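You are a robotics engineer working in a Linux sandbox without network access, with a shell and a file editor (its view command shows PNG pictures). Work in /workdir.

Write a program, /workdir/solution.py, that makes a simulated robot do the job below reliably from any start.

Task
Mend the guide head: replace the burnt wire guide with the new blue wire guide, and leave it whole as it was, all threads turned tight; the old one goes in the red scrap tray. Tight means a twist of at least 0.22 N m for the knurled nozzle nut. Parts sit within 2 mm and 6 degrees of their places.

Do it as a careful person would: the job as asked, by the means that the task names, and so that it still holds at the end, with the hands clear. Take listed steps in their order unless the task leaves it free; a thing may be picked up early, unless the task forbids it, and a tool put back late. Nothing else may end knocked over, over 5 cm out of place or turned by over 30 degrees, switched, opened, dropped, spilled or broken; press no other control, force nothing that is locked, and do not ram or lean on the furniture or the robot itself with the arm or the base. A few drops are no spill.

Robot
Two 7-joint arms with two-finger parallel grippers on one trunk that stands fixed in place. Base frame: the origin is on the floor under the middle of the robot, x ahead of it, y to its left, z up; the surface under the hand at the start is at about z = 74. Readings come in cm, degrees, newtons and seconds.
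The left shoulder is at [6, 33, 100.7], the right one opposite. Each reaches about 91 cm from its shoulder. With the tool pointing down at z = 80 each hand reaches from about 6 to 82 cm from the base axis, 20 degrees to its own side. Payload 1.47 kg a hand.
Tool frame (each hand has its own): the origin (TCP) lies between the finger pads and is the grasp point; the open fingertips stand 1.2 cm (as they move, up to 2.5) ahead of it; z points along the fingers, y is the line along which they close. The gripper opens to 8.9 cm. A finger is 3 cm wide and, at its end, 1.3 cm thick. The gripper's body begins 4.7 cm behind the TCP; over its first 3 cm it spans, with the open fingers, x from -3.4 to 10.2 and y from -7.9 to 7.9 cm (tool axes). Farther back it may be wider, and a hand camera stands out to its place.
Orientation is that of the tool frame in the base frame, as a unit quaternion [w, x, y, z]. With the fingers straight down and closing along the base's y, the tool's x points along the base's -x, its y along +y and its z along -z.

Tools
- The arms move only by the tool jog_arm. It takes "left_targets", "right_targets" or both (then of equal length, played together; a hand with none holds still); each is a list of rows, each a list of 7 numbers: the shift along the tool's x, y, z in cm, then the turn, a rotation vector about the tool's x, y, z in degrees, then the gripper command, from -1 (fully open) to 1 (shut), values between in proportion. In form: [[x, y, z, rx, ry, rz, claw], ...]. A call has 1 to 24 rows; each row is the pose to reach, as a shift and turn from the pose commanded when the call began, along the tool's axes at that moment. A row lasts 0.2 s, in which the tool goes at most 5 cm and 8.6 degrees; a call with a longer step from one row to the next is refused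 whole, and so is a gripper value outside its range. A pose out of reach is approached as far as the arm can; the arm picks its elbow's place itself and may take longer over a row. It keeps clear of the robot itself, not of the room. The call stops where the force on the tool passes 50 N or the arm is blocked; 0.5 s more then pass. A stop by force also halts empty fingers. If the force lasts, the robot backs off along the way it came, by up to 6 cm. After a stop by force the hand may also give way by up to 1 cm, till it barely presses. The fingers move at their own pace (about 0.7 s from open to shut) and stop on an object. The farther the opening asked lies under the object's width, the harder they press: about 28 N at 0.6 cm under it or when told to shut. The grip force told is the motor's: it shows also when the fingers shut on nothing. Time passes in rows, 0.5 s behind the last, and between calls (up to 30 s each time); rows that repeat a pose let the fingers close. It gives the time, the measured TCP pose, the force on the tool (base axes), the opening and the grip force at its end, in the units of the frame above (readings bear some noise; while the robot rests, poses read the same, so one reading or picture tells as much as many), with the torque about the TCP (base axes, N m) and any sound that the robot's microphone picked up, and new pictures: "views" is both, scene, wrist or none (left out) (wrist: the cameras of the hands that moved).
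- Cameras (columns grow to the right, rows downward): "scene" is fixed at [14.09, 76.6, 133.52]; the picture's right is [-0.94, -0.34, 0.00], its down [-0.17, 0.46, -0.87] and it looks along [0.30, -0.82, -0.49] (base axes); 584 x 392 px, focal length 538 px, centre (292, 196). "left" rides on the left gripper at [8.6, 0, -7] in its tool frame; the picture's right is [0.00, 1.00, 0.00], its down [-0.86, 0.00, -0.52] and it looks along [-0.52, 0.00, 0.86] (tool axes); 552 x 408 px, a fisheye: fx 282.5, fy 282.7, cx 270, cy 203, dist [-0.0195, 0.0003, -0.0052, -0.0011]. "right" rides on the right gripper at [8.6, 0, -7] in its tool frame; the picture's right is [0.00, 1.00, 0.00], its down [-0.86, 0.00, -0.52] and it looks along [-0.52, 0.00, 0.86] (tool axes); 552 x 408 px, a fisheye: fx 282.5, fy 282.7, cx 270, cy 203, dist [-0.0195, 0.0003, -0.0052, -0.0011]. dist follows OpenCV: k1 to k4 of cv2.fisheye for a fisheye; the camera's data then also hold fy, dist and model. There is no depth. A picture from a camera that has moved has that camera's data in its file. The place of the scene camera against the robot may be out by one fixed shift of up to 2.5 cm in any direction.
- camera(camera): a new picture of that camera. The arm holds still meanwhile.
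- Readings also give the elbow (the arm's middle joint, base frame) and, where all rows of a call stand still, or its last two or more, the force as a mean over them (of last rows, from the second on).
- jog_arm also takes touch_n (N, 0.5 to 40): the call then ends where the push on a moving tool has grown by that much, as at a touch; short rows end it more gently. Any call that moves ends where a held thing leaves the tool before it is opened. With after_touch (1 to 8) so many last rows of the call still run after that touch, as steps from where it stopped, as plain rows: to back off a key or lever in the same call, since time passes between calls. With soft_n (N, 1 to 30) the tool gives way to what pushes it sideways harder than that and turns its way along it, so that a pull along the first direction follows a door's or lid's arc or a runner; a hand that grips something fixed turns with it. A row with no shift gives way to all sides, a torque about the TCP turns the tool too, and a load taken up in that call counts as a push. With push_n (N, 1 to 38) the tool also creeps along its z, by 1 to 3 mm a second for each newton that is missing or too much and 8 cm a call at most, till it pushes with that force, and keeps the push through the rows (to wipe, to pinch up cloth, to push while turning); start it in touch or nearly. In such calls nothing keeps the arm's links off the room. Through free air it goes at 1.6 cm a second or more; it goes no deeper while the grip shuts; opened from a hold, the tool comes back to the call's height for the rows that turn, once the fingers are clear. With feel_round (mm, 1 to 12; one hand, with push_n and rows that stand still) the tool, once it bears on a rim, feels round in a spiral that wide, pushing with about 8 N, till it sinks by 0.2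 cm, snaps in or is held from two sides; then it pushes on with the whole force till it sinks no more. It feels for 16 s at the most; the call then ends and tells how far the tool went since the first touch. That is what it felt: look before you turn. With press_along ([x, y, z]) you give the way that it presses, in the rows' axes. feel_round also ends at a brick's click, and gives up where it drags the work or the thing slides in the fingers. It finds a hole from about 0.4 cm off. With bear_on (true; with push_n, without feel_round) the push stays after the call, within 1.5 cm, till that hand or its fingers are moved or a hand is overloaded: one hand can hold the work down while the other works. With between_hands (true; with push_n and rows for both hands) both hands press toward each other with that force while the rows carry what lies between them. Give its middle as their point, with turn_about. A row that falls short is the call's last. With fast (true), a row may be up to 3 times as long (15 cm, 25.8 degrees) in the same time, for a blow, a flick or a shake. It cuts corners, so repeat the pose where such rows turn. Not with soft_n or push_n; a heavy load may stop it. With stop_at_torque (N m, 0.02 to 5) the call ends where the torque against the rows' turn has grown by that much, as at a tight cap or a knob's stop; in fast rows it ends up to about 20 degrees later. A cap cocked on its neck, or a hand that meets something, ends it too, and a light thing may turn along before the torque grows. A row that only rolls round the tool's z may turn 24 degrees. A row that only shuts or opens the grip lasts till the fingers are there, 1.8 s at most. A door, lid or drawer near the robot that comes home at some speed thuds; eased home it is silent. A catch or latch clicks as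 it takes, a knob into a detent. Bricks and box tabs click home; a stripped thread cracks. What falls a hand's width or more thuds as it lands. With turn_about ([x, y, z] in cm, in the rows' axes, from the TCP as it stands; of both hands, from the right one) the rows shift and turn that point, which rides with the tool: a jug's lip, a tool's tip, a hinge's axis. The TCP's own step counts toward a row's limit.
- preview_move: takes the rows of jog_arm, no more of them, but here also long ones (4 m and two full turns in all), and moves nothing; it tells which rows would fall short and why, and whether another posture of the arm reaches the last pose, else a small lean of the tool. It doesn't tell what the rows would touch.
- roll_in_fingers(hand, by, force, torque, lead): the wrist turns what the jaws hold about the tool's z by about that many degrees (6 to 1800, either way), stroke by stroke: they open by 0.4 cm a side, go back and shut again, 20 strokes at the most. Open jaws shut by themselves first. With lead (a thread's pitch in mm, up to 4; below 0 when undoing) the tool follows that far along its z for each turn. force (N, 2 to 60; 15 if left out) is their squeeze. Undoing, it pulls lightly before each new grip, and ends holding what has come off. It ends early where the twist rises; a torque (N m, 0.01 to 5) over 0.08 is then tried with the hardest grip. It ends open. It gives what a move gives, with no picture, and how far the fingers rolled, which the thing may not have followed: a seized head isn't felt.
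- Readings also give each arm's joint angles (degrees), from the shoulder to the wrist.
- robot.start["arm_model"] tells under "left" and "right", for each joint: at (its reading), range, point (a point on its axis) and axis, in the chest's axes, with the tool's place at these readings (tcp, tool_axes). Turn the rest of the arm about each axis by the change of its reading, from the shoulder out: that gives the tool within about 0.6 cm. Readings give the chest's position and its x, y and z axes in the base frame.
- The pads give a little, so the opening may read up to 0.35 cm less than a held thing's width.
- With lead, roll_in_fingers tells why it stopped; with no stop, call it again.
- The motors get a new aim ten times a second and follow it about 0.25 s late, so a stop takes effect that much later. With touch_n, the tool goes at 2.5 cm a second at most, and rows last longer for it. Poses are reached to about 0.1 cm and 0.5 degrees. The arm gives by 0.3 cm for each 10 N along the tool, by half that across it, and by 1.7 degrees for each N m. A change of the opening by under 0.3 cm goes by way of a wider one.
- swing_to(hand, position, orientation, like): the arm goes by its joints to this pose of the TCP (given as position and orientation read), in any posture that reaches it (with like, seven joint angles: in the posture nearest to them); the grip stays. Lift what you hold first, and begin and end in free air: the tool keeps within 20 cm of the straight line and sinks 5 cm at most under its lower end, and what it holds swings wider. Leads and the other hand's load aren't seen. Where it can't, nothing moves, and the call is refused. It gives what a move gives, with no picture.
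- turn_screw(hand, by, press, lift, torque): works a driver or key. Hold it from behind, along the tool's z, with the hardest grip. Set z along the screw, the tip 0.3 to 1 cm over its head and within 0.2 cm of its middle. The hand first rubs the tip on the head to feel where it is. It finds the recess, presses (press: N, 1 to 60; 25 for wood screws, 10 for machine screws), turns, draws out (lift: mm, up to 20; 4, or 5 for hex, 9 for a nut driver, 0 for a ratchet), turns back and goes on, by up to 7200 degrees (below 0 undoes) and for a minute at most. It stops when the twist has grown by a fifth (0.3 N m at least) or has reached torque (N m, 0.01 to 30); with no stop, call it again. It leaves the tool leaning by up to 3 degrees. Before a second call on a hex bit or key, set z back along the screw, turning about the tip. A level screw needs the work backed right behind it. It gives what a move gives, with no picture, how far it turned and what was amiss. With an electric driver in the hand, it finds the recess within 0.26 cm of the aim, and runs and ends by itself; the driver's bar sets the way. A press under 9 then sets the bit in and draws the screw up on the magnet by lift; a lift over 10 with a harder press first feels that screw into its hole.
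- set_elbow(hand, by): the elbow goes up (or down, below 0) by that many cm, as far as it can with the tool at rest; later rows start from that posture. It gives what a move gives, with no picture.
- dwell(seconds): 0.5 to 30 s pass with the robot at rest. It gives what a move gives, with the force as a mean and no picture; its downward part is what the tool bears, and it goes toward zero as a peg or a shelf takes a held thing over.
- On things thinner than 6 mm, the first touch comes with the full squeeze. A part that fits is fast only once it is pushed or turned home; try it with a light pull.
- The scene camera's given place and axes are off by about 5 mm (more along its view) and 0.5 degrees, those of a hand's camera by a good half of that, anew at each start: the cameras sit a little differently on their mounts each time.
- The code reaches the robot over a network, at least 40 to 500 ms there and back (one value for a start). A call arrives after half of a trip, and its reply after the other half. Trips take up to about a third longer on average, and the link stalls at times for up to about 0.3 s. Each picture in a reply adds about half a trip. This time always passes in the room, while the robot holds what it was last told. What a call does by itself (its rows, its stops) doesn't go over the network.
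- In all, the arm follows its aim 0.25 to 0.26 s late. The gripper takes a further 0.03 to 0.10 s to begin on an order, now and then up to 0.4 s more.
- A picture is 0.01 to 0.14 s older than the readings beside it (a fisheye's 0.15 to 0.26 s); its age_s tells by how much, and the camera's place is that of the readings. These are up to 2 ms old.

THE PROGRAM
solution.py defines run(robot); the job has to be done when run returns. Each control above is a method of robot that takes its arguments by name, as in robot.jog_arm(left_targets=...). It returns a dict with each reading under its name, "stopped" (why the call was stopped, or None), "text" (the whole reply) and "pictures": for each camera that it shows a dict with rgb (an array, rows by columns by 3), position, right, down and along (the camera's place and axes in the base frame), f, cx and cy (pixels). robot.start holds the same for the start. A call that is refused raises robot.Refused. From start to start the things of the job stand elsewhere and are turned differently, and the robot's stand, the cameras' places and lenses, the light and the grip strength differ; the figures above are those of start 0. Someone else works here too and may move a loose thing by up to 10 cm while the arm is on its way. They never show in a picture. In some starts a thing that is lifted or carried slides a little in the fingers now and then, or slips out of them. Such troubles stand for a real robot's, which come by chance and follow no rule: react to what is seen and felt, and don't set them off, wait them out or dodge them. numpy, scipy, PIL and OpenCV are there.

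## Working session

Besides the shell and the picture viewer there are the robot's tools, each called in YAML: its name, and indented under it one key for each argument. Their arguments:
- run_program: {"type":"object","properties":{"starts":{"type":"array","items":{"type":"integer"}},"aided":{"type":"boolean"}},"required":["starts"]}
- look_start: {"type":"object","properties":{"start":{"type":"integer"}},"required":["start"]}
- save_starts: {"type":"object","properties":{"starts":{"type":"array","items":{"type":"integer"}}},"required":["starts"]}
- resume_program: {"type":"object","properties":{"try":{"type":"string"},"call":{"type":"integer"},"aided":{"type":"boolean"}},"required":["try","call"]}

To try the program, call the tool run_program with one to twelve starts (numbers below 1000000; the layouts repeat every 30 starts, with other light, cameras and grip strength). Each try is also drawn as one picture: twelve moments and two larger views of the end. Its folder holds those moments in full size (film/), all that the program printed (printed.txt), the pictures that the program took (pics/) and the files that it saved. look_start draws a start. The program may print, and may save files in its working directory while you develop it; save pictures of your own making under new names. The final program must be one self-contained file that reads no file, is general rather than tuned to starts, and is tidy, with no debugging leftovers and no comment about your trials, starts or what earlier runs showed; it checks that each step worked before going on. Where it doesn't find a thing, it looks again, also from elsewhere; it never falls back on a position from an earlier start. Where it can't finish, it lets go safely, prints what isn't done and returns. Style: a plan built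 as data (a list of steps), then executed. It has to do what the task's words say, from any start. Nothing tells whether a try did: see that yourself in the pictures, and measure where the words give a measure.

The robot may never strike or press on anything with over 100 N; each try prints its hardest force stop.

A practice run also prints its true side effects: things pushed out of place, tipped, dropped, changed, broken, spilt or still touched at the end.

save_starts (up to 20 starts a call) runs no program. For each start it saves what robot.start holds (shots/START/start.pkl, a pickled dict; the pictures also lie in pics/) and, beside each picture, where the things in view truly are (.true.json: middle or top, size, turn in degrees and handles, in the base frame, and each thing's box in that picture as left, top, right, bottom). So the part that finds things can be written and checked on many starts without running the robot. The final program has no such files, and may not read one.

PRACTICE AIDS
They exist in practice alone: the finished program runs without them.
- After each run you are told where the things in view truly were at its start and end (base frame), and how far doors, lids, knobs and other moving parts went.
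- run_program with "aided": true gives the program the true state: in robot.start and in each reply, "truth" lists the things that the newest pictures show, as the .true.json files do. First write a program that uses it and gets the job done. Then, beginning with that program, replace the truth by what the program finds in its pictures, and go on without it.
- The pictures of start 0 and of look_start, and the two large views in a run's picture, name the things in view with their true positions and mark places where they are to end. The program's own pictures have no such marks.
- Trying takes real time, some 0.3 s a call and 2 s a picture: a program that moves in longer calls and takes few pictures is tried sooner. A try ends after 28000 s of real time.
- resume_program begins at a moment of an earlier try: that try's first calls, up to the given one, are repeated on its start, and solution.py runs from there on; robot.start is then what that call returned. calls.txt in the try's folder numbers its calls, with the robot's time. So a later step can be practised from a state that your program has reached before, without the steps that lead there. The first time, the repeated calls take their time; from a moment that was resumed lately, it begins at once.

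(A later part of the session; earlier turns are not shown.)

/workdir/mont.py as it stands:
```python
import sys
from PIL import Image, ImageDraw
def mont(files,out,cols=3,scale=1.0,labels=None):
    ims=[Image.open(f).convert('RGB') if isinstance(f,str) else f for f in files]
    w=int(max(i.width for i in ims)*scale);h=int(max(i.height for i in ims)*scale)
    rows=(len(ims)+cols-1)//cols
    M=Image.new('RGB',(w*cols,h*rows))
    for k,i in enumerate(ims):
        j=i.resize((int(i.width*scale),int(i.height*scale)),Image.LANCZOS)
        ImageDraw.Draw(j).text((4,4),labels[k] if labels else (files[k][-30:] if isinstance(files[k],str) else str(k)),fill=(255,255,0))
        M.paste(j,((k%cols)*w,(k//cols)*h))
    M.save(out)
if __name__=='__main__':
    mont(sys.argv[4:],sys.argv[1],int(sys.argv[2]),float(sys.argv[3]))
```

View /tmp/m1.png

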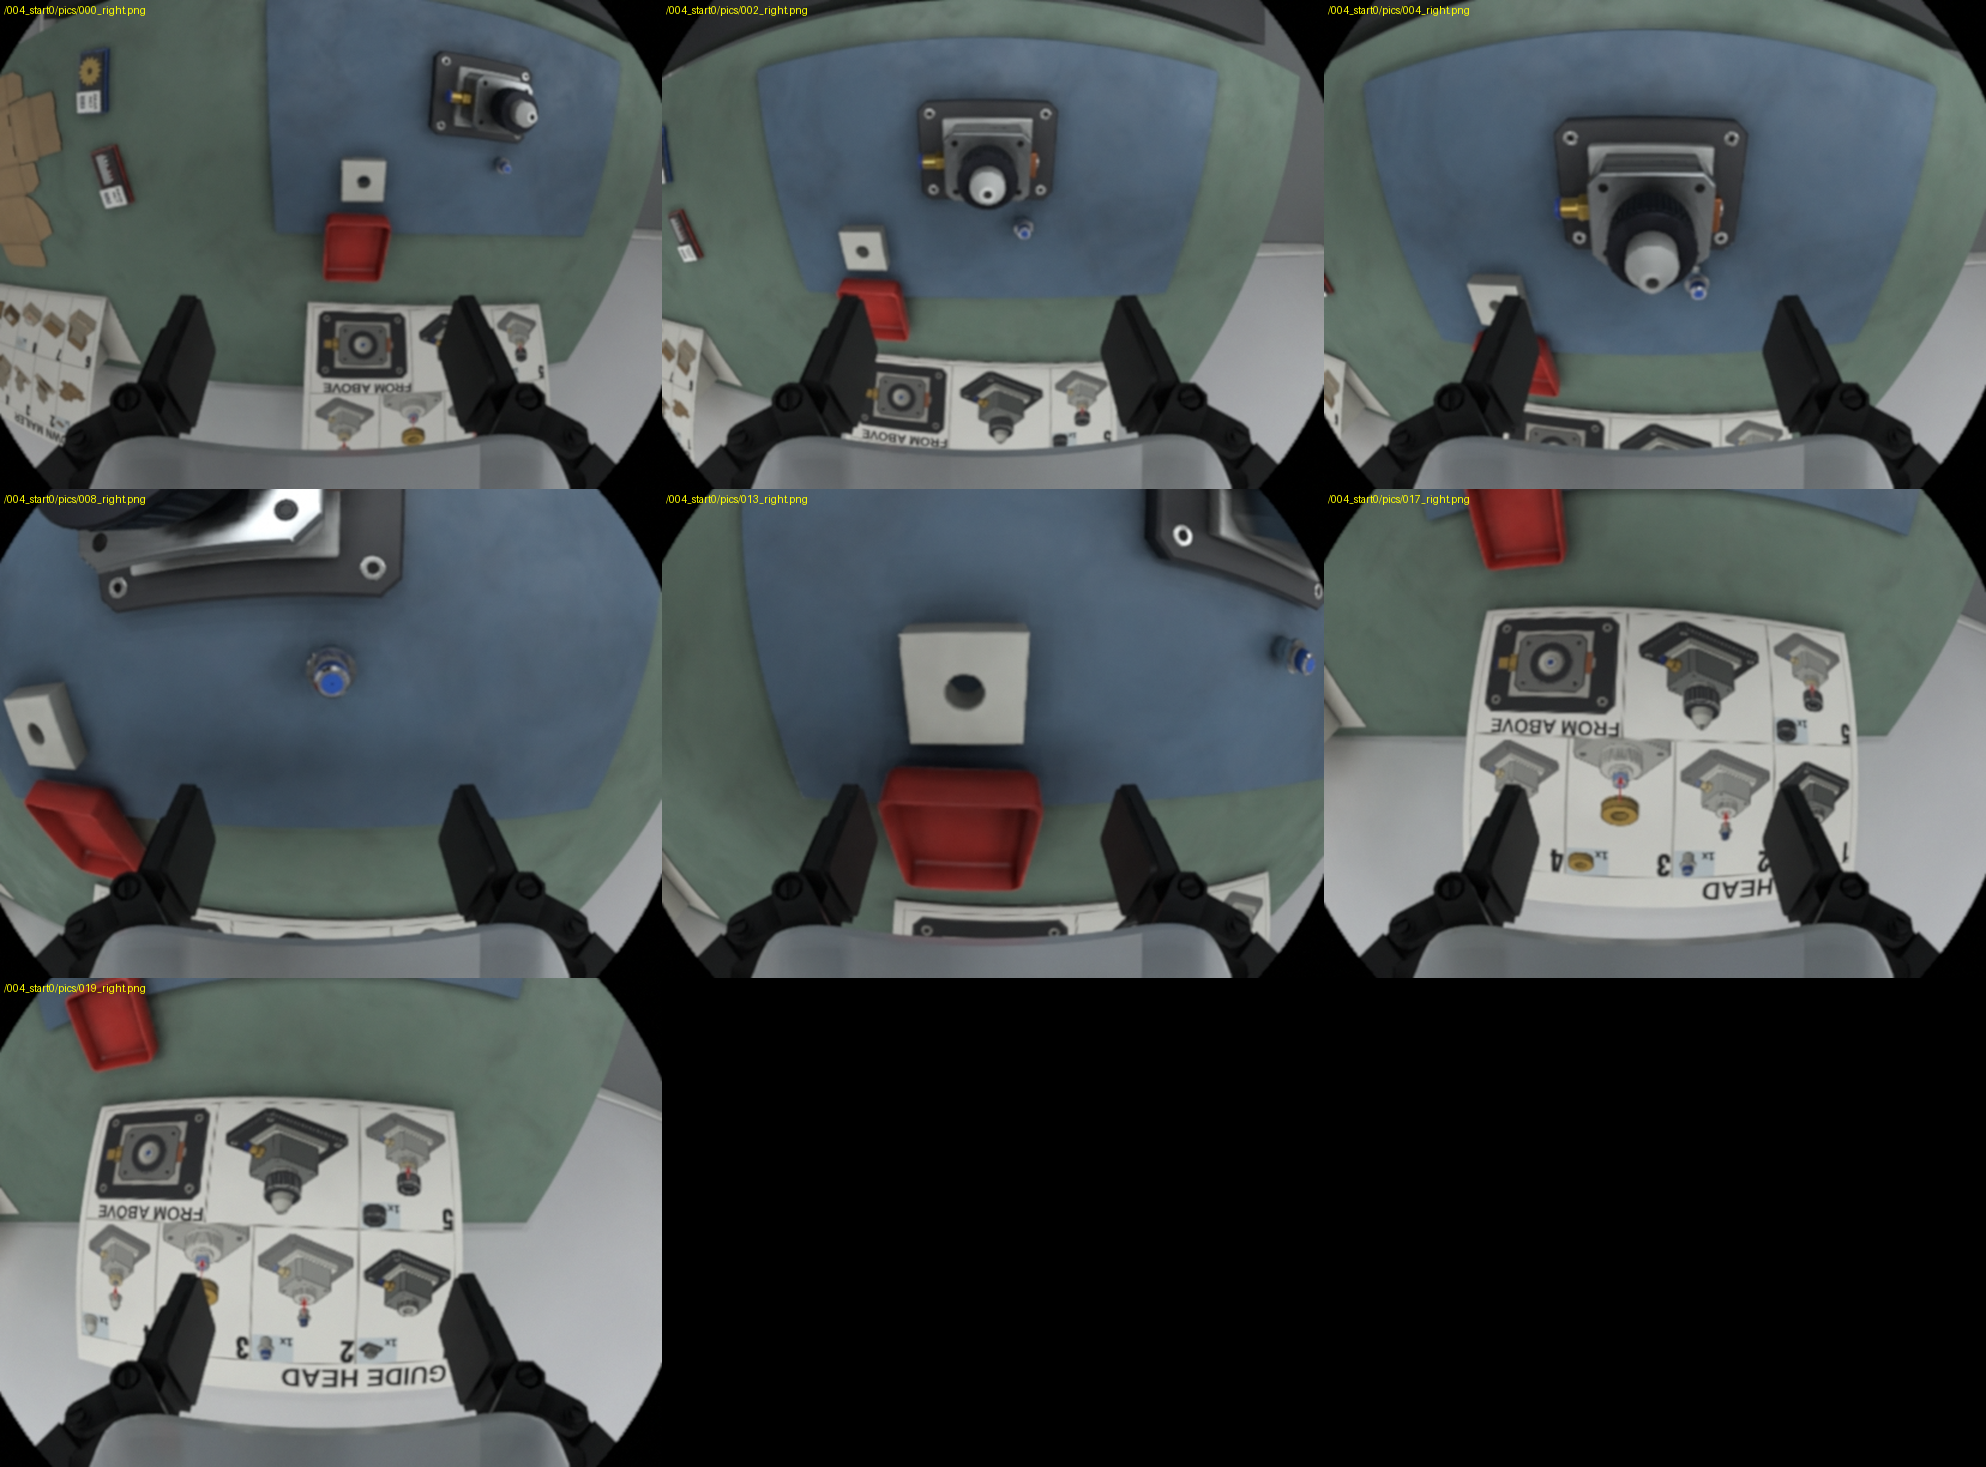

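```bash
cd /workdir/dev && cat > lib0.py <<'E'
import numpy as np, cv2, pickle, json
from scipy.spatial.transform import Rotation as Rot
def qR(q): return Rot.from_quat([q[1],q[2],q[3],q[0]]).as_matrix()
def down(yaw=0, pitch=0):
    return Rot.from_euler('z',yaw,degrees=True).as_matrix()@Rot.from_euler('y',-pitch,degrees=True).as_matrix()@np.diag([-1.,1,-1])
def claw(w): return float(np.clip(1-2*w/8.9,-1,1))
class H:
    def __init__(s,robot,name,w=8.9):
        s.r=robot;s.n=name;s.last=robot.start;s.w=w;s.k=0;s.sync()
    def sync(s): s.cp=s.p; s.cR=s.R
    @property
    def p(s): return np.array(s.last[s.n+'_position'],float)
    @property
    def R(s): return qR(s.last[s.n+'_orientation'])
    def rep(s,tag=''):
        l=s.last;n=s.n
        print(tag,'t',l['time_s'],'p',l[n+'_position'],'err',np.round(s.p-s.cp,2),'rv',np.round(Rot.from_matrix(s.R@down().T).as_rotvec(degrees=True),1),'F',l[n+'_contact_force'],'T',l[n+'_torque'],'w',l[n+'_width'],'g',l[n+'_finger_force'],'J7',l[n+'_joint angles'][-1],'stop',l['stopped'])
        ex=[x for x in l['text'].split('\n') if not x.startswith(('left_','right_','chest','time_s','truth')) and 'allow a turn' not in x]
        if ex: print('    ',ex)
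    def jog(s,rows,**k):
        k.setdefault('views','none')
        s.last=s.r.jog_arm(**{s.n+'_targets':[[float(x) for x in r] for r in rows]},**k)
        if s.last['stopped'] or 'push_n' in k or 'soft_n' in k: s.sync()
        else:
            s.cp=s.cp+s.cR@np.array(rows[-1][:3]); s.cR=s.cR@Rot.from_rotvec(rows[-1][3:6],degrees=True).as_matrix()
        return s.last
    def go(s,p,R=None,w=None,step=4.0,**k):
        if w is not None: s.w=w
        R=s.cR if R is None else R
        p=np.array(p,float)
        while True:
            d=s.cR.T@(p-s.cp); rv=Rot.from_matrix(s.cR.T@R).as_rotvec(degrees=True)
            n=max(1,int(np.ceil(max(np.linalg.norm(d)/step,np.linalg.norm(rv)/8))))
            m=min(n,23)
            rows=[[*(d*i/n),*(rv*i/n),claw(s.w)] for i in range(1,m+1)]
            if not k: rows.append(rows[-1])
            s.jog(rows,**k)
            if m==n or s.last['stopped']: break
        return s.last
    def grip(s,w):
        s.w=w; s.jog([[0,0,0,0,0,0,claw(w)]]); 
    def dwell(s,t): s.last=s.r.dwell(seconds=t)
    def roll(s,**k):
        s.last=s.r.roll_in_fingers(hand=s.n,**k); s.rep('roll %s'%k); s.sync()
    def pic(s,tag,cam=None):
        cam=cam or s.n
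        r=s.r.camera(camera=cam); P=r['pictures'][cam]
        d={'pic':P,'p':s.p,'R':s.R,'w':s.last[s.n+'_width'],'truth':r.get('truth')}
        pickle.dump(d,open(f'v_{tag}.pkl','wb'))
        if r.get('truth'): print('   truth',tag,[(t['name'],t.get('centre'),t.get('size'),t.get('yaw'),t.get('tilt'),t.get('foot_top_z')) for t in r['truth'] if 'centre' in t and not any(x in t['name'] for x in('case','board','leaf','tray','head'))])
        return P
E
cat > e1.py <<'E'
def run(robot):
    h=H(robot,'right'); 
    h.go([32,-4,90],down(0)); h.rep('a'); h.dwell(1); h.rep('a2')
    for w in [8.9,7,5.5,4.4,3.2,2,1,0]:
        h.go([32,-4,78.5],down(0),w=w); h.dwell(0.5); h.rep('w%s'%w)
        h.go([32,-4,75.5],step=0.15,touch_n=3); h.rep('touch')
        h.dwell(0.5); h.rep('   dw')
    h.go([32,-4,95],down(0),w=6.5)
    h.go([33,13,95],down(0)); h.rep('over')
    h.go([33,13,84.6],down(0),step=2); h.rep('at');h.pic('a')
    h.grip(3.8); h.rep('grip'); h.pic('b')
    h.roll(by=-180,force=40,torque=1.0,lead=-1.5); h.pic('c')
    h.roll(by=-360,force=20,lead=-1.5); h.pic('d')
    h.roll(by=-1800,force=20,lead=-1.5); h.pic('e')
E
cat lib0.py e1.py > ../solution.py
```

```text
(no output)
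```

run_program:
  starts: [0]
  aided: true

```text
start 0: the program ran to its end; ended at 158 s after 46 calls; force stops 0; side effects: guide nut is still touched; picture: runs/005_start0/film.png
truly, at the start (base frame, cm): blue wire guide middle [41.0, 16.8, 76.4], turned -138.0 degrees; jet nozzle middle [33.0, 13.0, 85.3], turned -90.0 degrees; knurled nozzle nut middle [33.0, 13.0, 83.3], turned -90.0 degrees; red scrap tray top [53.6, -1.5, 75.2], turned -2.0 degrees; red scrap tray middle [53.7, -1.5, 76.0], turned -2.0 degrees; guide head middle [33.0, 13.0, 78.9], turned -90.0 degrees; guide kit board middle [37.0, 13.0, 75.4], turned -90.0 degrees; red parts case middle [43.0, -35.5, 74.8], turned 7.0 degrees; blue parts case middle [29.0, -36.0, 74.8], turned -8.0 degrees
truly, at the end (base frame, cm): blue wire guide middle [41.0, 16.8, 76.4], turned -138.0 degrees; jet nozzle middle [33.0, 13.0, 85.3], turned -90.0 degrees; knurled nozzle nut middle [33.0, 13.0, 84.2], turned -80.0 degrees; red scrap tray top [53.6, -1.5, 75.2], turned -2.0 degrees; guide head middle [33.0, 13.0, 78.9], turned -90.0 degrees; guide kit board middle [37.0, 13.0, 75.4], turned -90.0 degrees; red scrap tray middle [53.7, -1.5, 76.0], turned -2.0 degrees; guide head leaflet middle [75.1, 12.5, 87.3], turned -93.0 degrees
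truly, parts that move: brown mailer left inner wall turns from 90 (shut) to 0 (open) degrees: 0 at the start, 0 to 0 on the way, 0 at the end
.1] F [-0.3, 0.2, -0.6] T [-0.01, 0.0, -0.02] w 6.55 g 0.2 J7 -117.4 stop None
at t 60.0 p [33.16, 13.07, 84.44] err [ 0.16  0.07 -0.16] rv [0.  0.3 0.1] F [-0.2, 0.6, 0.6] T [0.04, 0.0, -0.01] w 6.55 g 0.0 J7 -114.8 stop None
   truth a [('blue wire guide', [41.0, 16.8, 76.4], [2.0, 2.0, 2.9], -138.0, 0, [75.0, 77.9]), ('jet nozzle', [33.0, 13.0, 85.3], [3.2, 3.2, 2.8], -90.0, 0, [83.9, 86.7]), ('knurled nozzle nut', [33.0, 13.0, 83.3], [4.4, 4.4, 2.6], -90.0, 0, [82.0, 84.5])]
grip t 62.0 p [33.17, 13.02, 84.46] err [ 0.17  0.02 -0.14] rv [-0.1  0.3 -0.5] F [0.7, 0.1, -0.1] T [0.45, -0.02, 0.07] w 4.45 g 27.3 J7 -114.4 stop None
   truth b [('blue wire guide', [41.0, 16.8, 76.4], [2.0, 2.0, 2.9], -138.0, 0, [75.0, 77.9]), ('jet nozzle', [33.0, 13.0, 85.3], [3.2, 3.2, 2.8], -90.0, 0, [83.9, 86.7]), ('knurled nozzle nut', [33.0, 13.0, 83.3], [4.4, 4.4, 2.6], -90.0, 0, [82.0, 84.5])]
roll {'by': -180, 'force': 40, 'torque': 1.0, 'lead': -1.5} t 81.0 p [32.98, 13.01, 84.57] err [-0.02  0.01 -0.03] rv [ 0.  -0.1 59.8] F [0.0, 0.0, 0.2] T [0.02, 0.02, -0.02] w 6.71 g 0.0 J7 -168.5 stop None
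     ['fingers rolled: -180.0', 'strokes: 2']
   truth c [('blue wire guide', [41.0, 16.8, 76.4], [2.0, 2.0, 2.9], -138.0, 0, [75.0, 77.9]), ('jet nozzle', [33.0, 13.0, 85.3], [3.2, 3.2, 2.8], -90.0, 0, [83.9, 86.7]), ('knurled nozzle nut', [33.0, 13.0, 83.3], [4.4, 4.4, 2.6], 90.0, 0, [82.1, 84.6])]
roll {'by': -360, 'force': 20, 'lead': -1.5} t 113.9 p [33.03, 13.09, 84.72] err [0.05 0.08 0.15] rv [-0.4 -0.5 59.7] F [0.4, -0.1, -0.3] T [0.01, -0.01, 0.01] w 6.71 g 0.1 J7 -164.1 stop None
     ['fingers rolled: -360.0', 'strokes: 3']
   truth d [('blue wire guide', [41.0, 16.8, 76.4], [2.0, 2.0, 2.9], -138.0, 0, [75.0, 77.9]), ('jet nozzle', [33.0, 13.0, 85.3], [3.2, 3.2, 2.8], -90.0, 0, [83.9, 86.7]), ('knurled nozzle nut', [33.0, 13.0, 83.5], [4.4, 4.4, 2.6], 90.0, 0, [82.2, 84.8])]
roll {'by': -1800, 'force': 20, 'lead': -1.5} t 158.2 p [32.94, 13.0, 85.53] err [-0.09 -0.09  0.81] rv [ 0.1 -0.2 69.9] F [0.2, -0.7, -1.1] T [-0.01, -0.04, -0.02] w 4.45 g 27.9 J7 -171.0 stop it has come off its thread and is still held
     ['fingers rolled: -550.0', 'strokes: 4', 'stopped: it has come off its thread and is still held']
   truth e [('blue wire guide', [41.0, 16.8, 76.4], [2.0, 2.0, 2.9], -138.0, 0, [75.0, 77.9]), ('jet nozzle', [33.0, 13.0, 85.3], [3.2, 3.2, 2.8], -90.0, 0, [83.9, 86.7]), ('knurled nozzle nut', [33.0, 13.0, 84.2], [4.4, 4.4, 2.6], -80.0, 1, [82.9, 85.5])]
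```

```bash
cd /workdir; d=$(ls -d runs/* | tail -1); echo $d; cat $d/printed.txt; tail -12 $d/calls.txt
```

```text
runs/005_start0
a t 1.8 p [32.05, -4.06, 89.96] err [ 0.05 -0.06 -0.04] rv [0.  0.  0.1] F [-0.3, 0.3, -0.6] T [-0.02, -0.01, 0.0] w 8.87 g 0.0 J7 -133.6 stop None
a2 t 3.5 p [32.08, -4.06, 90.0] err [ 0.08 -0.06  0.  ] rv [0.  0.  0.1] F [0.7, 0.5, 0.3] T [0.02, 0.03, 0.01] w 8.87 g 0.1 J7 -133.7 stop None
w8.9 t 6.1 p [32.05, -4.05, 78.53] err [ 0.05 -0.05  0.03] rv [0. 0. 0.] F [-0.1, -0.2, 0.3] T [-0.01, 0.01, 0.0] w 8.87 g 0.2 J7 -130.7 stop None
touch t 10.3 p [31.98, -3.98, 76.21] err [0. 0. 0.] rv [0. 0. 0.] F [0.3, 1.1, 0.8] T [-0.01, 0.02, 0.02] w 8.87 g 0.6 J7 -129.3 stop stopped in row 17 (right hand): the force on the tool changed by as much as was asked; the commanded pose now lies on the row's line, as far along as the tool got
     ["stopped in row 17 (right hand): the force on the tool changed by as much as was asked; the commanded pose now lies on the row's line, as far along as the tool got"]
   dw t 11.4 p [31.98, -3.98, 76.21] err [0. 0. 0.] rv [0. 0. 0.] F [0.2, 0.0, 0.5] T [0.0, 0.02, 0.03] w 8.87 g 0.0 J7 -129.3 stop None
w7 t 13.7 p [31.96, -4.12, 78.43] err [-0.04 -0.12 -0.07] rv [0. 0. 0.] F [-0.3, 1.1, 0.2] T [0.02, 0.02, 0.04] w 7.0 g 0.1 J7 -130.6 stop None
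touch t 16.9 p [31.99, -3.97, 76.87] err [0. 0. 0.] rv [0. 0. 0.] F [0.7, -0.6, 0.7] T [-0.02, -0.01, 0.03] w 7.0 g 0.2 J7 -129.6 stop stopped in row 13 (right hand): the force on the tool changed by as much as was asked; the commanded pose now lies on the row's line, as far along as the tool got
     ["stopped in row 13 (right hand): the force on the tool changed by as much as was asked; the commanded pose now lies on the row's line, as far along as the tool got"]
   dw t 18.1 p [31.99, -3.97, 76.87] err [0. 0. 0.] rv [0. 0. 0.] F [-0.6, 0.1, 0.0] T [-0.01, -0.04, 0.03] w 7.0 g 0.0 J7 -129.6 stop None
w5.5 t 20.8 p [31.99, -4.03, 78.38] err [-0.01 -0.03 -0.12] rv [0. 0. 0.] F [0.2, 0.0, -0.2] T [0.04, -0.01, -0.03] w 5.52 g 0.0 J7 -130.5 stop None
touch t 23.6 p [32.08, -4.05, 77.2] err [0. 0. 0.] rv [0. 0. 0.] F [0.2, 0.1, 0.1] T [0.02, 0.03, 0.03] w 5.52 g 0.3 J7 -129.9 stop stopped in row 11 (right hand): the force on the tool changed by as much as was asked; the commanded pose now lies on the row's line, as far along as the tool got
     ["stopped in row 11 (right hand): the force on the tool changed by as much as was asked; the commanded pose now lies on the row's line, as far along as the tool got"]
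   dw t 24.8 p [32.08, -4.04, 77.2] err [0.   0.01 0.  ] rv [0. 0. 0.] F [0.0, 0.2, 0.2] T [0.01, -0.04, -0.01] w 5.52 g 0.0 J7 -129.9 stop None
w4.4 t 27.0 p [32.0, -3.97, 78.52] err [0.   0.03 0.02] rv [0. 0. 0.] F [-0.2, 0.0, 0.5] T [-0.03, 0.01, -0.02] w 4.37 g 0.1 J7 -130.4 stop None
touch t 29.6 p [31.91, -4.05, 77.36] err [0. 0. 0.] rv [0. 0. 0.] F [-0.1, 0.2, 0.9] T [0.03, -0.04, 0.02] w 4.37 g 0.0 J7 -129.8 stop stopped in row 10 (right hand): the force on the tool changed by as much as was asked; the commanded pose now lies on the row's line, as far along as the tool got
     ["stopped in row 10 (right hand): the force on the tool changed by as much as was asked; the commanded pose now lies on the row's line, as far along as the tool got"]
   dw t 30.7 p [31.91, -4.05, 77.36] err [0. 0. 0.] rv [0. 0. 0.] F [0.7, -0.2, 0.7] T [0.0, -0.01, -0.01] w 4.37 g 0.0 J7 -129.8 stop None
w3.2 t 32.9 p [31.98, -4.0, 78.5] err [-0.02  0.    0.  ] rv [-0.1  0.1  0.1] F [-0.1, -0.4, 0.4] T [0.02, 0.01, 0.0] w 3.23 g 0.0 J7 -130.4 stop None
touch t 35.5 p [31.98, -3.96, 77.48] err [0. 0. 0.] rv [0.  0.1 0. ] F [0.3, -0.2, 0.5] T [-0.03, -0.02, -0.03] w 3.23 g 0.0 J7 -129.8 stop stopped in row 10 (right hand): the force on the tool changed by as much as was asked; the commanded pose now lies on the row's line, as far along as the tool got
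     ["stopped in row 10 (right hand): the force on the tool changed by as much as was asked; the commanded pose now lies on the row's line, as far along as the tool got"]
   dw t 36.7 p [31.98, -3.96, 77.48] err [0. 0. 0.] rv [-0.1  0.   0.1] F [0.8, 0.0, 1.1] T [-0.01, 0.0, 0.01] w 3.23 g 0.1 J7 -129.8 stop None
w2 t 38.9 p [32.0, -4.03, 78.55] err [ 0.   -0.03  0.05] rv [-0.1  0.   0.1] F [-0.6, 0.1, 0.2] T [0.01, 0.0, 0.01] w 2.04 g 0.1 J7 -130.4 stop None
touch t 41.2 p [32.09, -4.06, 77.52] err [0. 0. 0.] rv [-0.1  0.   0. ] F [-0.9, -0.9, 0.6] T [-0.03, -0.01, 0.0] w 2.04 g 0.2 J7 -130.0 stop stopped in row 8 (right hand): the force on the tool changed by as much as was asked; the commanded pose now lies on the row's line, as far along as the tool got
     ["stopped in row 8 (right hand): the force on the tool changed by as much as was asked; the commanded pose now lies on the row's line, as far along as the tool got"]
   dw t 42.4 p [32.09, -4.06, 77.52] err [0. 0. 0.] rv [-0.1  0.   0. ] F [-0.9, -0.4, 0.5] T [-0.02, -0.01, -0.02] w 2.04 g 0.1 J7 -130.0 stop None
w1 t 44.6 p [31.99, -3.92, 78.41] err [-0.01  0.08 -0.09] rv [ 0.1 -0.1  0.1] F [-0.1, 0.9, -1.1] T [0.0, -0.01, 0.01] w 1.04 g 0.0 J7 -130.2 stop None
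touch t 46.9 p [31.93, -3.94, 77.51] err [0. 0. 0.] rv [ 0.  -0.1  0.1] F [-0.4, -0.1, 0.8] T [-0.04, 0.03, 0.0] w 1.04 g 0.3 J7 -129.6 stop stopped in row 8 (right hand): the force on the tool changed by as much as was asked; the commanded pose now lies on the row's line, as far along as the tool got
     ["stopped in row 8 (right hand): the force on the tool changed by as much as was asked; the commanded pose now lies on the row's line, as far along as the tool got"]
   dw t 48.1 p [31.93, -3.94, 77.51] err [0. 0. 0.] rv [ 0.1 -0.1  0.1] F [-0.2, -0.5, 0.5] T [-0.05, 0.01, 0.0] w 1.04 g 0.3 J7 -129.6 stop None
w0 t 50.3 p [31.99, -3.94, 78.48] err [-0.01  0.06 -0.02] rv [ 0.1 -0.1  0.1] F [-0.4, -1.0, -0.3] T [0.02, 0.0, 0.0] w 0.0 g 21.3 J7 -130.2 stop None
touch t 52.9 p [32.04, -4.01, 77.45] err [0. 0. 0.] rv [ 0.1 -0.1  0.1] F [-0.4, 0.6, 0.7] T [-0.01, 0.02, 0.01] w 0.0 g 21.3 J7 -129.7 stop stopped in row 10 (right hand): the force on the tool changed by as much as was asked; the commanded pose now lies on the row's line, as far along as the tool got
     ["stopped in row 10 (right hand): the force on the tool changed by as much as was asked; the commanded pose now lies on the row's line, as far along as the tool got"]
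   dw t 54.0 p [31.99, -3.93, 77.44] err [-0.05  0.08 -0.01] rv [ 0.1 -0.1  0.1] F [-0.3, 0.4, 0.1] T [0.03, 0.03, 0.0] w 0.0 g 20.9 J7 -129.6 stop None
over t 57.9 p [33.13, 13.0, 94.88] err [ 0.13 -0.   -0.12] rv [-0.1  0.3  0.1] F [-0.3, 0.2, -0.6] T [-0.01, 0.0, -0.02] w 6.55 g 0.2 J7 -117.4 stop None
at t 60.0 p [33.16, 13.07, 84.44] err [ 0.16  0.07 -0.16] rv [0.  0.3 0.1] F [-0.2, 0.6, 0.6] T [0.04, 0.0, -0.01] w 6.55 g 0.0 J7 -114.8 stop None
   truth a [('blue wire guide', [41.0, 16.8, 76.4], [2.0, 2.0, 2.9], -138.0, 0, [75.0, 77.9]), ('jet nozzle', [33.0, 13.0, 85.3], [3.2, 3.2, 2.8], -90.0, 0, [83.9, 86.7]), ('knurled nozzle nut', [33.0, 13.0, 83.3], [4.4, 4.4, 2.6], -90.0, 0, [82.0, 84.5])]
grip t 62.0 p [33.17, 13.02, 84.46] err [ 0.17  0.02 -0.14] rv [-0.1  0.3 -0.5] F [0.7, 0.1, -0.1] T [0.45, -0.02, 0.07] w 4.45 g 27.3 J7 -114.4 stop None
   truth b [('blue wire guide', [41.0, 16.8, 76.4], [2.0, 2.0, 2.9], -138.0, 0, [75.0, 77.9]), ('jet nozzle', [33.0, 13.0, 85.3], [3.2, 3.2, 2.8], -90.0, 0, [83.9, 86.7]), ('knurled nozzle nut', [33.0, 13.0, 83.3], [4.4, 4.4, 2.6], -90.0, 0, [82.0, 84.5])]
roll {'by': -180, 'force': 40, 'torque': 1.0, 'lead': -1.5} t 81.0 p [32.98, 13.01, 84.57] err [-0.02  0.01 -0.03] rv [ 0.  -0.1 59.8] F [0.0, 0.0, 0.2] T [0.02, 0.02, -0.02] w 6.71 g 0.0 J7 -168.5 stop None
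     ['fingers rolled: -180.0', 'strokes: 2']
   truth c [('blue wire guide', [41.0, 16.8, 76.4], [2.0, 2.0, 2.9], -138.0, 0, [75.0, 77.9]), ('jet nozzle', [33.0, 13.0, 85.3], [3.2, 3.2, 2.8], -90.0, 0, [83.9, 86.7]), ('knurled nozzle nut', [33.0, 13.0, 83.3], [4.4, 4.4, 2.6], 90.0, 0, [82.1, 84.6])]
roll {'by': -360, 'force': 20, 'lead': -1.5} t 113.9 p [33.03, 13.09, 84.72] err [0.05 0.08 0.15] rv [-0.4 -0.5 59.7] F [0.4, -0.1, -0.3] T [0.01, -0.01, 0.01] w 6.71 g 0.1 J7 -164.1 stop None
     ['fingers rolled: -360.0', 'strokes: 3']
   truth d [('blue wire guide', [41.0, 16.8, 76.4], [2.0, 2.0, 2.9], -138.0, 0, [75.0, 77.9]), ('jet nozzle', [33.0, 13.0, 85.3], [3.2, 3.2, 2.8], -90.0, 0, [83.9, 86.7]), ('knurled nozzle nut', [33.0, 13.0, 83.5], [4.4, 4.4, 2.6], 90.0, 0, [82.2, 84.8])]
roll {'by': -1800, 'force': 20, 'lead': -1.5} t 158.2 p [32.94, 13.0, 85.53] err [-0.09 -0.09  0.81] rv [ 0.1 -0.2 69.9] F [0.2, -0.7, -1.1] T [-0.01, -0.04, -0.02] w 4.45 g 27.9 J7 -171.0 stop it has come off its thread and is still held
     ['fingers rolled: -550.0', 'strokes: 4', 'stopped: it has come off its thread and is still held']
   truth e [('blue wire guide', [41.0, 16.8, 76.4], [2.0, 2.0, 2.9], -138.0, 0, [75.0, 77.9]), ('jet nozzle', [33.0, 13.0, 85.3], [3.2, 3.2, 2.8], -90.0, 0, [83.9, 86.7]), ('knurled nozzle nut', [33.0, 13.0, 84.2], [4.4, 4.4, 2.6], -80.0, 1, [82.9, 85.5])]
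35 56.1 s jog_arm
36 57.9 s jog_arm
37 60.0 s jog_arm
38 60.1 s camera
39 62.0 s jog_arm
40 62.1 s camera
41 81.0 s roll_in_fingers
42 81.1 s camera
43 113.9 s roll_in_fingers
44 114.0 s camera
45 158.2 s roll_in_fingers
46 158.3 s camera
```

```bash
cd /workdir/dev && python3 - <<'E'
s=open('lib0.py').read()
s=s.replace("and 'allow a turn' not in x]","and 'allow a turn' not in x and not x.startswith('stopped')]")
s=s.replace("'stop',l['stopped'])","'stop',(l['stopped'] or '')[:70])")
s=s.replace("    def grip(s,w):","""    def fine(s,p,R=None,n=3,**k):
        p=np.array(p,float); s.go(p,R,**k)
        for i in range(n):
            e=p-s.p
            if np.abs(e).max()<0.035: break
            s.go(s.cp+e)
    def grip(s,w):""")
s=s.replace("[(t['name'],t.get('centre'),t.get('size'),t.get('yaw'),t.get('tilt'),t.get('foot_top_z'))","[(t['name'],t.get('centre'),t.get('size'),t.get('yaw'),t.get('tilt'),t.get('foot_top_z'))")
open('lib0.py','w').write(s)
E
cat > e1.py <<'E'
def run(robot):
    h=H(robot,'right',w=3.8); 
    h.go(h.cp+[0,0,6],step=1); h.rep('up'); h.pic('nut_held')
    h.go([33,13,95],down(0)); h.pic('nut_held2')
    h.go([28,0,95]); h.go([28,0,79]);h.go([28,0,76.5],step=0.15,touch_n=3); h.rep('nut down'); h.grip(6); h.go([28,0,84]); h.pic('nut')
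    h.go([28,0,95],w=8.9); h.go([33,13,95]); h.go([33,13,89]); h.pic('nozzle')
    h.go([33,13,95]); h.go([30,13,93],down(0,35)); h.go([30,13,87]); h.pic('nozzle_side')
    h.go([30,13,95]);h.go([33,13,95],down(0),w=4.5); h.fine([33,13,86.9]); h.rep('at nozzle'); h.grip(0); h.rep('grip'); h.pic('nozzle_grip')
    h.go(h.cp+[0,0,4],step=0.5); h.rep('up'); h.pic('nozzle_held')
    h.go([33,13,95]); h.go([36,0,95]); h.go([36,0,79.5]);h.go([36,0,76.5],step=0.15,touch_n=3); h.rep('nozzle down'); h.grip(4.5); h.go([36,0,84]); h.pic('nozzle_board')
    h.go([36,0,95],w=8.9); h.go([33,13,95]); h.go([33,13,88]); h.pic('ring')
    h.go([33,13,95]); h.go([30,13,93],down(0,35)); h.go([30,13,86]); h.pic('ring_side')
    h.go([30,13,95]);h.go([33,13,95],down(0),w=4.5)
E
cat lib0.py e1.py > ../solution.py
```

```text
(no output)
```

resume_program:
  try: "005_start0"
  call: 46
  aided: true

```text
start 0: the program ran to its end; ended at 242 s after 42 calls; force stops 0; side effects: none; picture: runs/006_start0/film.png
truly, at the start (base frame, cm): blue wire guide middle [41.0, 16.8, 76.4], turned -138.0 degrees; jet nozzle middle [33.0, 13.0, 85.3], turned -90.0 degrees; knurled nozzle nut middle [33.0, 13.0, 83.3], turned -90.0 degrees; red scrap tray top [53.6, -1.5, 75.2], turned -2.0 degrees; red scrap tray middle [53.7, -1.5, 76.0], turned -2.0 degrees; guide head middle [33.0, 13.0, 78.9], turned -90.0 degrees; guide kit board middle [37.0, 13.0, 75.4], turned -90.0 degrees; red parts case middle [43.0, -35.5, 74.8], turned 7.0 degrees; blue parts case middle [29.0, -36.0, 74.8], turned -8.0 degrees
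truly, at the end (base frame, cm): blue wire guide middle [41.0, 16.8, 76.4], turned -138.0 degrees; retaining ring middle [33.0, 13.0, 83.3], turned -90.0 degrees; jet nozzle middle [35.9, -0.1, 76.4], turned -90.0 degrees; knurled nozzle nut middle [28.2, 0.1, 76.3], turned -150.0 degrees; burnt wire guide middle [33.0, 13.0, 82.8], turned -90.0 degrees; red scrap tray top [53.6, -1.5, 75.2], turned -2.0 degrees; guide head middle [33.0, 13.0, 78.9], turned -90.0 degrees; guide kit board middle [37.0, 13.0, 75.4], turned -90.0 degrees; red scrap tray middle [53.7, -1.5, 76.0], turned -2.0 degrees; guide head leaflet middle [75.1, 12.5, 87.3], turned -93.0 degrees
truly, parts that move: brown mailer left inner wall turns from 90 (shut) to 0 (open) degrees: 0 at the start, 0 to 0 on the way, 0 at the end
. ] F [0.2, 0.2, 0.1] T [-0.01, 0.02, 0.02] w 2.4 g 27.9 J7 -104.9 stop 
   truth nozzle_grip [('blue wire guide', [41.0, 16.8, 76.4], [2.0, 2.0, 2.9], -138.0, 0, [75.0, 77.9]), ('retaining ring', [33.0, 13.0, 83.3], [3.2, 3.2, 1.1], -90.0, 0, [82.8, 83.9]), ('jet nozzle', [33.0, 13.0, 85.3], [3.2, 3.2, 2.8], -90.0, 0, [83.9, 86.7]), ('knurled nozzle nut', [28.2, 0.1, 76.3], [4.4, 4.4, 2.6], -150.0, 0, [75.0, 77.5])]
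up t 218.8 p [33.0, 12.89, 90.92] err [ 0.   -0.11  0.02] rv [0.  0.1 0. ] F [-0.3, -0.9, -0.2] T [0.0, 0.03, 0.0] w 2.4 g 28.4 J7 -107.4 stop 
   truth nozzle_held [('blue wire guide', [41.0, 16.8, 76.4], [2.0, 2.0, 2.9], -138.0, 0, [75.0, 77.9]), ('retaining ring', [33.0, 13.0, 83.3], [3.2, 3.2, 1.1], -90.0, 0, [82.8, 83.9]), ('jet nozzle', [33.0, 12.9, 89.4], [3.2, 3.2, 2.8], -90.0, 0, [88.0, 90.8]), ('knurled nozzle nut', [28.2, 0.1, 76.3], [4.4, 4.4, 2.6], -150.0, 0, [75.0, 77.5]), ('burnt wire guide', [33.0, 13.0, 82.8], [2.0, 2.0, 2.9], -90.0, 0, [81.4, 84.3])]
nozzle down t 226.8 p [35.92, -0.03, 77.98] err [0. 0. 0.] rv [-0.1  0.  -0.1] F [0.4, -0.2, -0.7] T [-0.01, 0.0, 0.01] w 2.4 g 28.0 J7 -115.5 stop stopped in row 13 (right hand): the force on the tool changed by as mu
   truth nozzle_board [('blue wire guide', [41.0, 16.8, 76.4], [2.0, 2.0, 2.9], -138.0, 0, [75.0, 77.9]), ('retaining ring', [33.0, 13.0, 83.3], [3.2, 3.2, 1.1], -90.0, 0, [82.8, 83.9]), ('jet nozzle', [35.9, -0.1, 76.4], [3.2, 3.2, 2.8], -90.0, 0, [75.0, 77.8]), ('knurled nozzle nut', [28.2, 0.1, 76.3], [4.4, 4.4, 2.6], -150.0, 0, [75.0, 77.5]), ('burnt wire guide', [33.0, 13.0, 82.8], [2.0, 2.0, 2.9], -90.0, 0, [81.4, 84.3])]
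   truth ring [('blue wire guide', [41.0, 16.8, 76.4], [2.0, 2.0, 2.9], -138.0, 0, [75.0, 77.9]), ('retaining ring', [33.0, 13.0, 83.3], [3.2, 3.2, 1.1], -90.0, 0, [82.8, 83.9]), ('jet nozzle', [35.9, -0.1, 76.4], [3.2, 3.2, 2.8], -90.0, 0, [75.0, 77.8]), ('knurled nozzle nut', [28.2, 0.1, 76.3], [4.4, 4.4, 2.6], -150.0, 0, [75.0, 77.5]), ('burnt wire guide', [33.0, 13.0, 82.8], [2.0, 2.0, 2.9], -90.0, 0, [81.4, 84.3])]
   truth ring_side [('blue wire guide', [41.0, 16.8, 76.4], [2.0, 2.0, 2.9], -138.0, 0, [75.0, 77.9]), ('retaining ring', [33.0, 13.0, 83.3], [3.2, 3.2, 1.1], -90.0, 0, [82.8, 83.9]), ('jet nozzle', [35.9, -0.1, 76.4], [3.2, 3.2, 2.8], -90.0, 0, [75.0, 77.8]), ('knurled nozzle nut', [28.2, 0.1, 76.3], [4.4, 4.4, 2.6], -150.0, 0, [75.0, 77.5]), ('burnt wire guide', [33.0, 13.0, 82.8], [2.0, 2.0, 2.9], -90.0, 0, [81.4, 84.3])]
```

```bash
cd /workdir; d=$(ls -d runs/* | tail -1); echo $d; grep -v truth $d/printed.txt; tail -2 $d/calls.txt; cat > vv.py <<'E'
import sys,pickle,glob,os
from PIL import Image
from mont import mont
d=sys.argv[1]; box=eval(sys.argv[2]); sc=float(sys.argv[3]); cols=int(sys.argv[4]); tags=sys.argv[5:]
ims=[Image.fromarray(pickle.load(open(f'{d}/v_{t}.pkl','rb'))['pic']['rgb']).crop(box) for t in tags]
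mont(ims,'/tmp/m1.png',cols,sc,tags)
E
python3 vv.py $d "(150,110,390,350)" 2.2 3 nut_held nut_held2 nut nozzle nozzle_side nozzle_held nozzle_board ring ring_side
```

```text
runs/006_start0
up t 190.1 p [32.97, 13.03, 91.12] err [-0.04  0.07  0.01] rv [ 0.   0.5 69.6] F [0.9, 0.3, -0.7] T [-0.01, -0.02, 0.01] w 4.44 g 28.1 J7 -173.0 stop 
nut down t 198.2 p [28.07, 0.06, 78.53] err [0. 0. 0.] rv [0.1 0.1 0.1] F [-0.3, 0.4, -0.1] T [0.02, 0.03, -0.01] w 4.44 g 27.8 J7 -113.7 stop stopped in row 5 (right hand): the force on the tool changed by as muc
at nozzle t 214.6 p [32.97, 13.0, 86.89] err [-0.03  0.   -0.01] rv [0.  0.1 0. ] F [-0.9, -1.2, -1.0] T [0.01, -0.01, 0.0] w 4.55 g 0.0 J7 -104.9 stop 
grip t 215.9 p [32.98, 12.99, 86.9] err [-0.02 -0.01  0.  ] rv [0.  0.1 0. ] F [0.2, 0.2, 0.1] T [-0.01, 0.02, 0.02] w 2.4 g 27.9 J7 -104.9 stop 
up t 218.8 p [33.0, 12.89, 90.92] err [ 0.   -0.11  0.02] rv [0.  0.1 0. ] F [-0.3, -0.9, -0.2] T [0.0, 0.03, 0.0] w 2.4 g 28.4 J7 -107.4 stop 
nozzle down t 226.8 p [35.92, -0.03, 77.98] err [0. 0. 0.] rv [-0.1  0.  -0.1] F [0.4, -0.2, -0.7] T [-0.01, 0.0, 0.01] w 2.4 g 28.0 J7 -115.5 stop stopped in row 13 (right hand): the force on the tool changed by as mu
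87 240.1 s jog_arm
88 241.9 s jog_arm
```

View /tmp/m1.png

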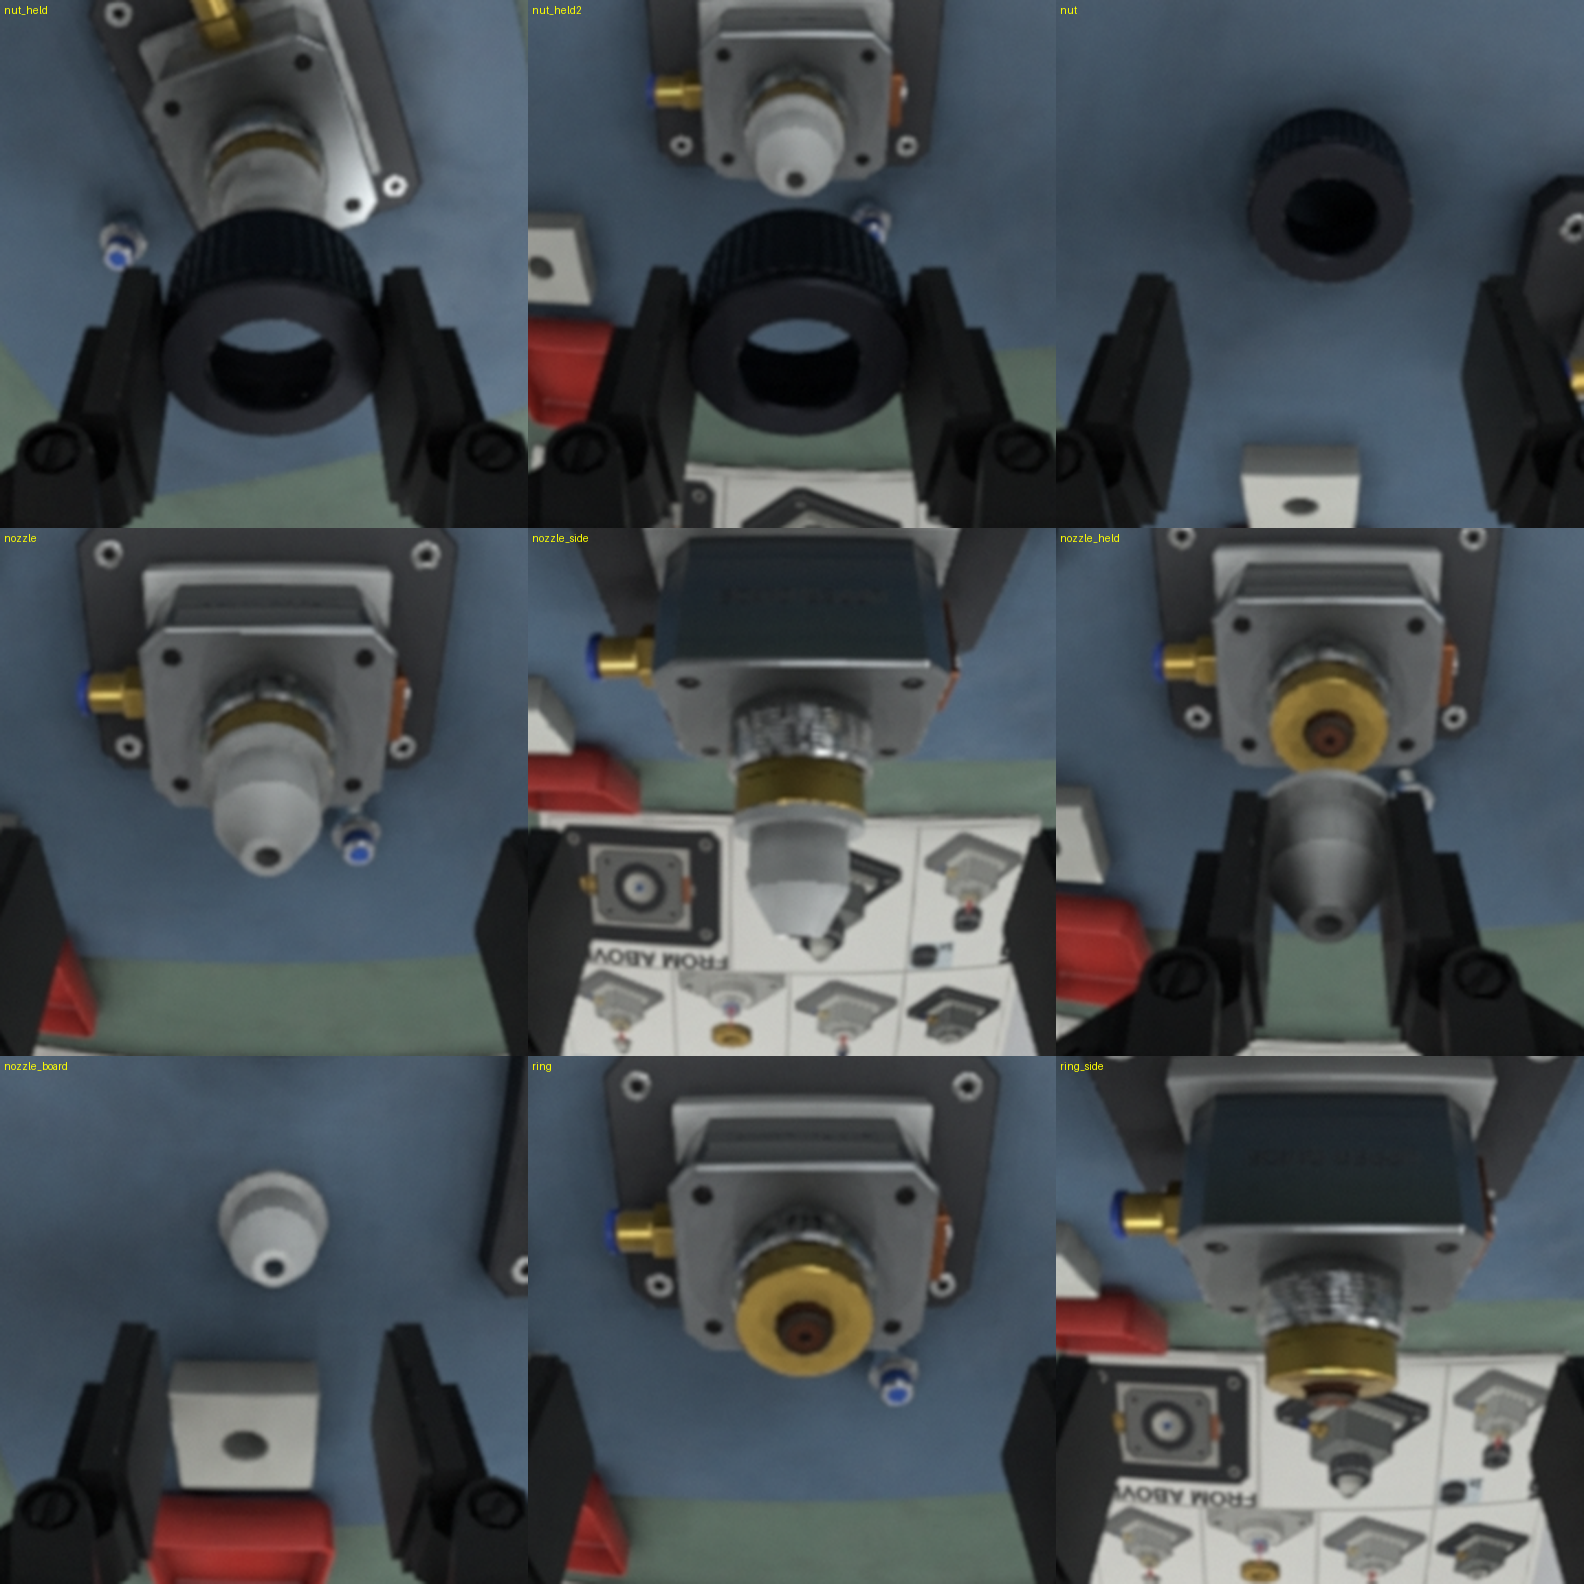

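```bash
cd /workdir/dev && python3 - <<'E'
s=open('lib0.py').read()
s=s.replace("[(t['name'],t.get('centre'),t.get('size'),t.get('yaw'),t.get('tilt'),t.get('foot_top_z')) for","[(t['name'].split()[0],t.get('centre'),t.get('yaw'),t.get('tilt')) for")
open('lib0.py','w').write(s)
E
cat > e1.py <<'E'
def run(robot):
    h=H(robot,'right',w=4.5); 
    h.fine([33,13,85.5]); h.rep('at ring'); h.grip(0); h.rep('grip'); h.pic('ring_grip')
    h.go(h.cp+[0,0,2],step=0.15,touch_n=6); h.rep('up'); 
    if h.last['stopped']: return
    h.go([33,13,90]);h.pic('ring_held')
    h.go([33,13,95]); h.go([32,-6,95]); h.go([32,-6,78.5]);h.go([32,-6,76.5],step=0.15,touch_n=3); h.rep('ring down'); h.grip(4.5); h.go([32,-6,82]); h.pic('ring_board')
    h.go([32,-6,95],w=8.9); h.go([33,13,95]); h.go([33,13,87]); h.pic('old')
    h.go([33,13,95]); h.go([30,13,93],down(0,35)); h.go([30,13,85.5]); h.pic('old_side')
    h.go([30,13,95]);h.go([33,13,95],down(0),w=3.5)
    h.fine([33,13,85.9]); h.rep('at old'); h.grip(0); h.rep('grip'); h.pic('old_grip')
    h.go(h.cp+[0,0,2],step=0.15,touch_n=6); h.rep('up'); 
    if h.last['stopped']: return
    h.go([33,13,90]);h.pic('old_held')
    h.go([33,13,100]); h.go([37,-1,100]); h.pic('old_held_scene','scene')
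    h.go([53.6,-1.5,100]); h.go([53.6,-1.5,81]); h.go([53.6,-1.5,78],step=0.15,touch_n=3); h.rep('old down'); h.grip(3.5); h.go([53.6,-1.5,85]); h.pic('tray')
    h.go([53.6,-1.5,95],w=8.9); h.go([33,13,95]); h.go([33,13,86]); h.pic('empty')
    h.go([41.6,13,95]);h.go([41.6,13,87]); h.pic('empty_top'); h.go([41.6,13,95])
    h.go([41,16.8,95],down(-90));h.go([41,19.8,90],down(-90,35)); h.go([41,19.8,80]); h.pic('new_side')
    h.go([41,19.8,95]); h.go([41,16.8,95],down(0))
E
cat lib0.py e1.py > ../solution.py
```

```text
(no output)
```

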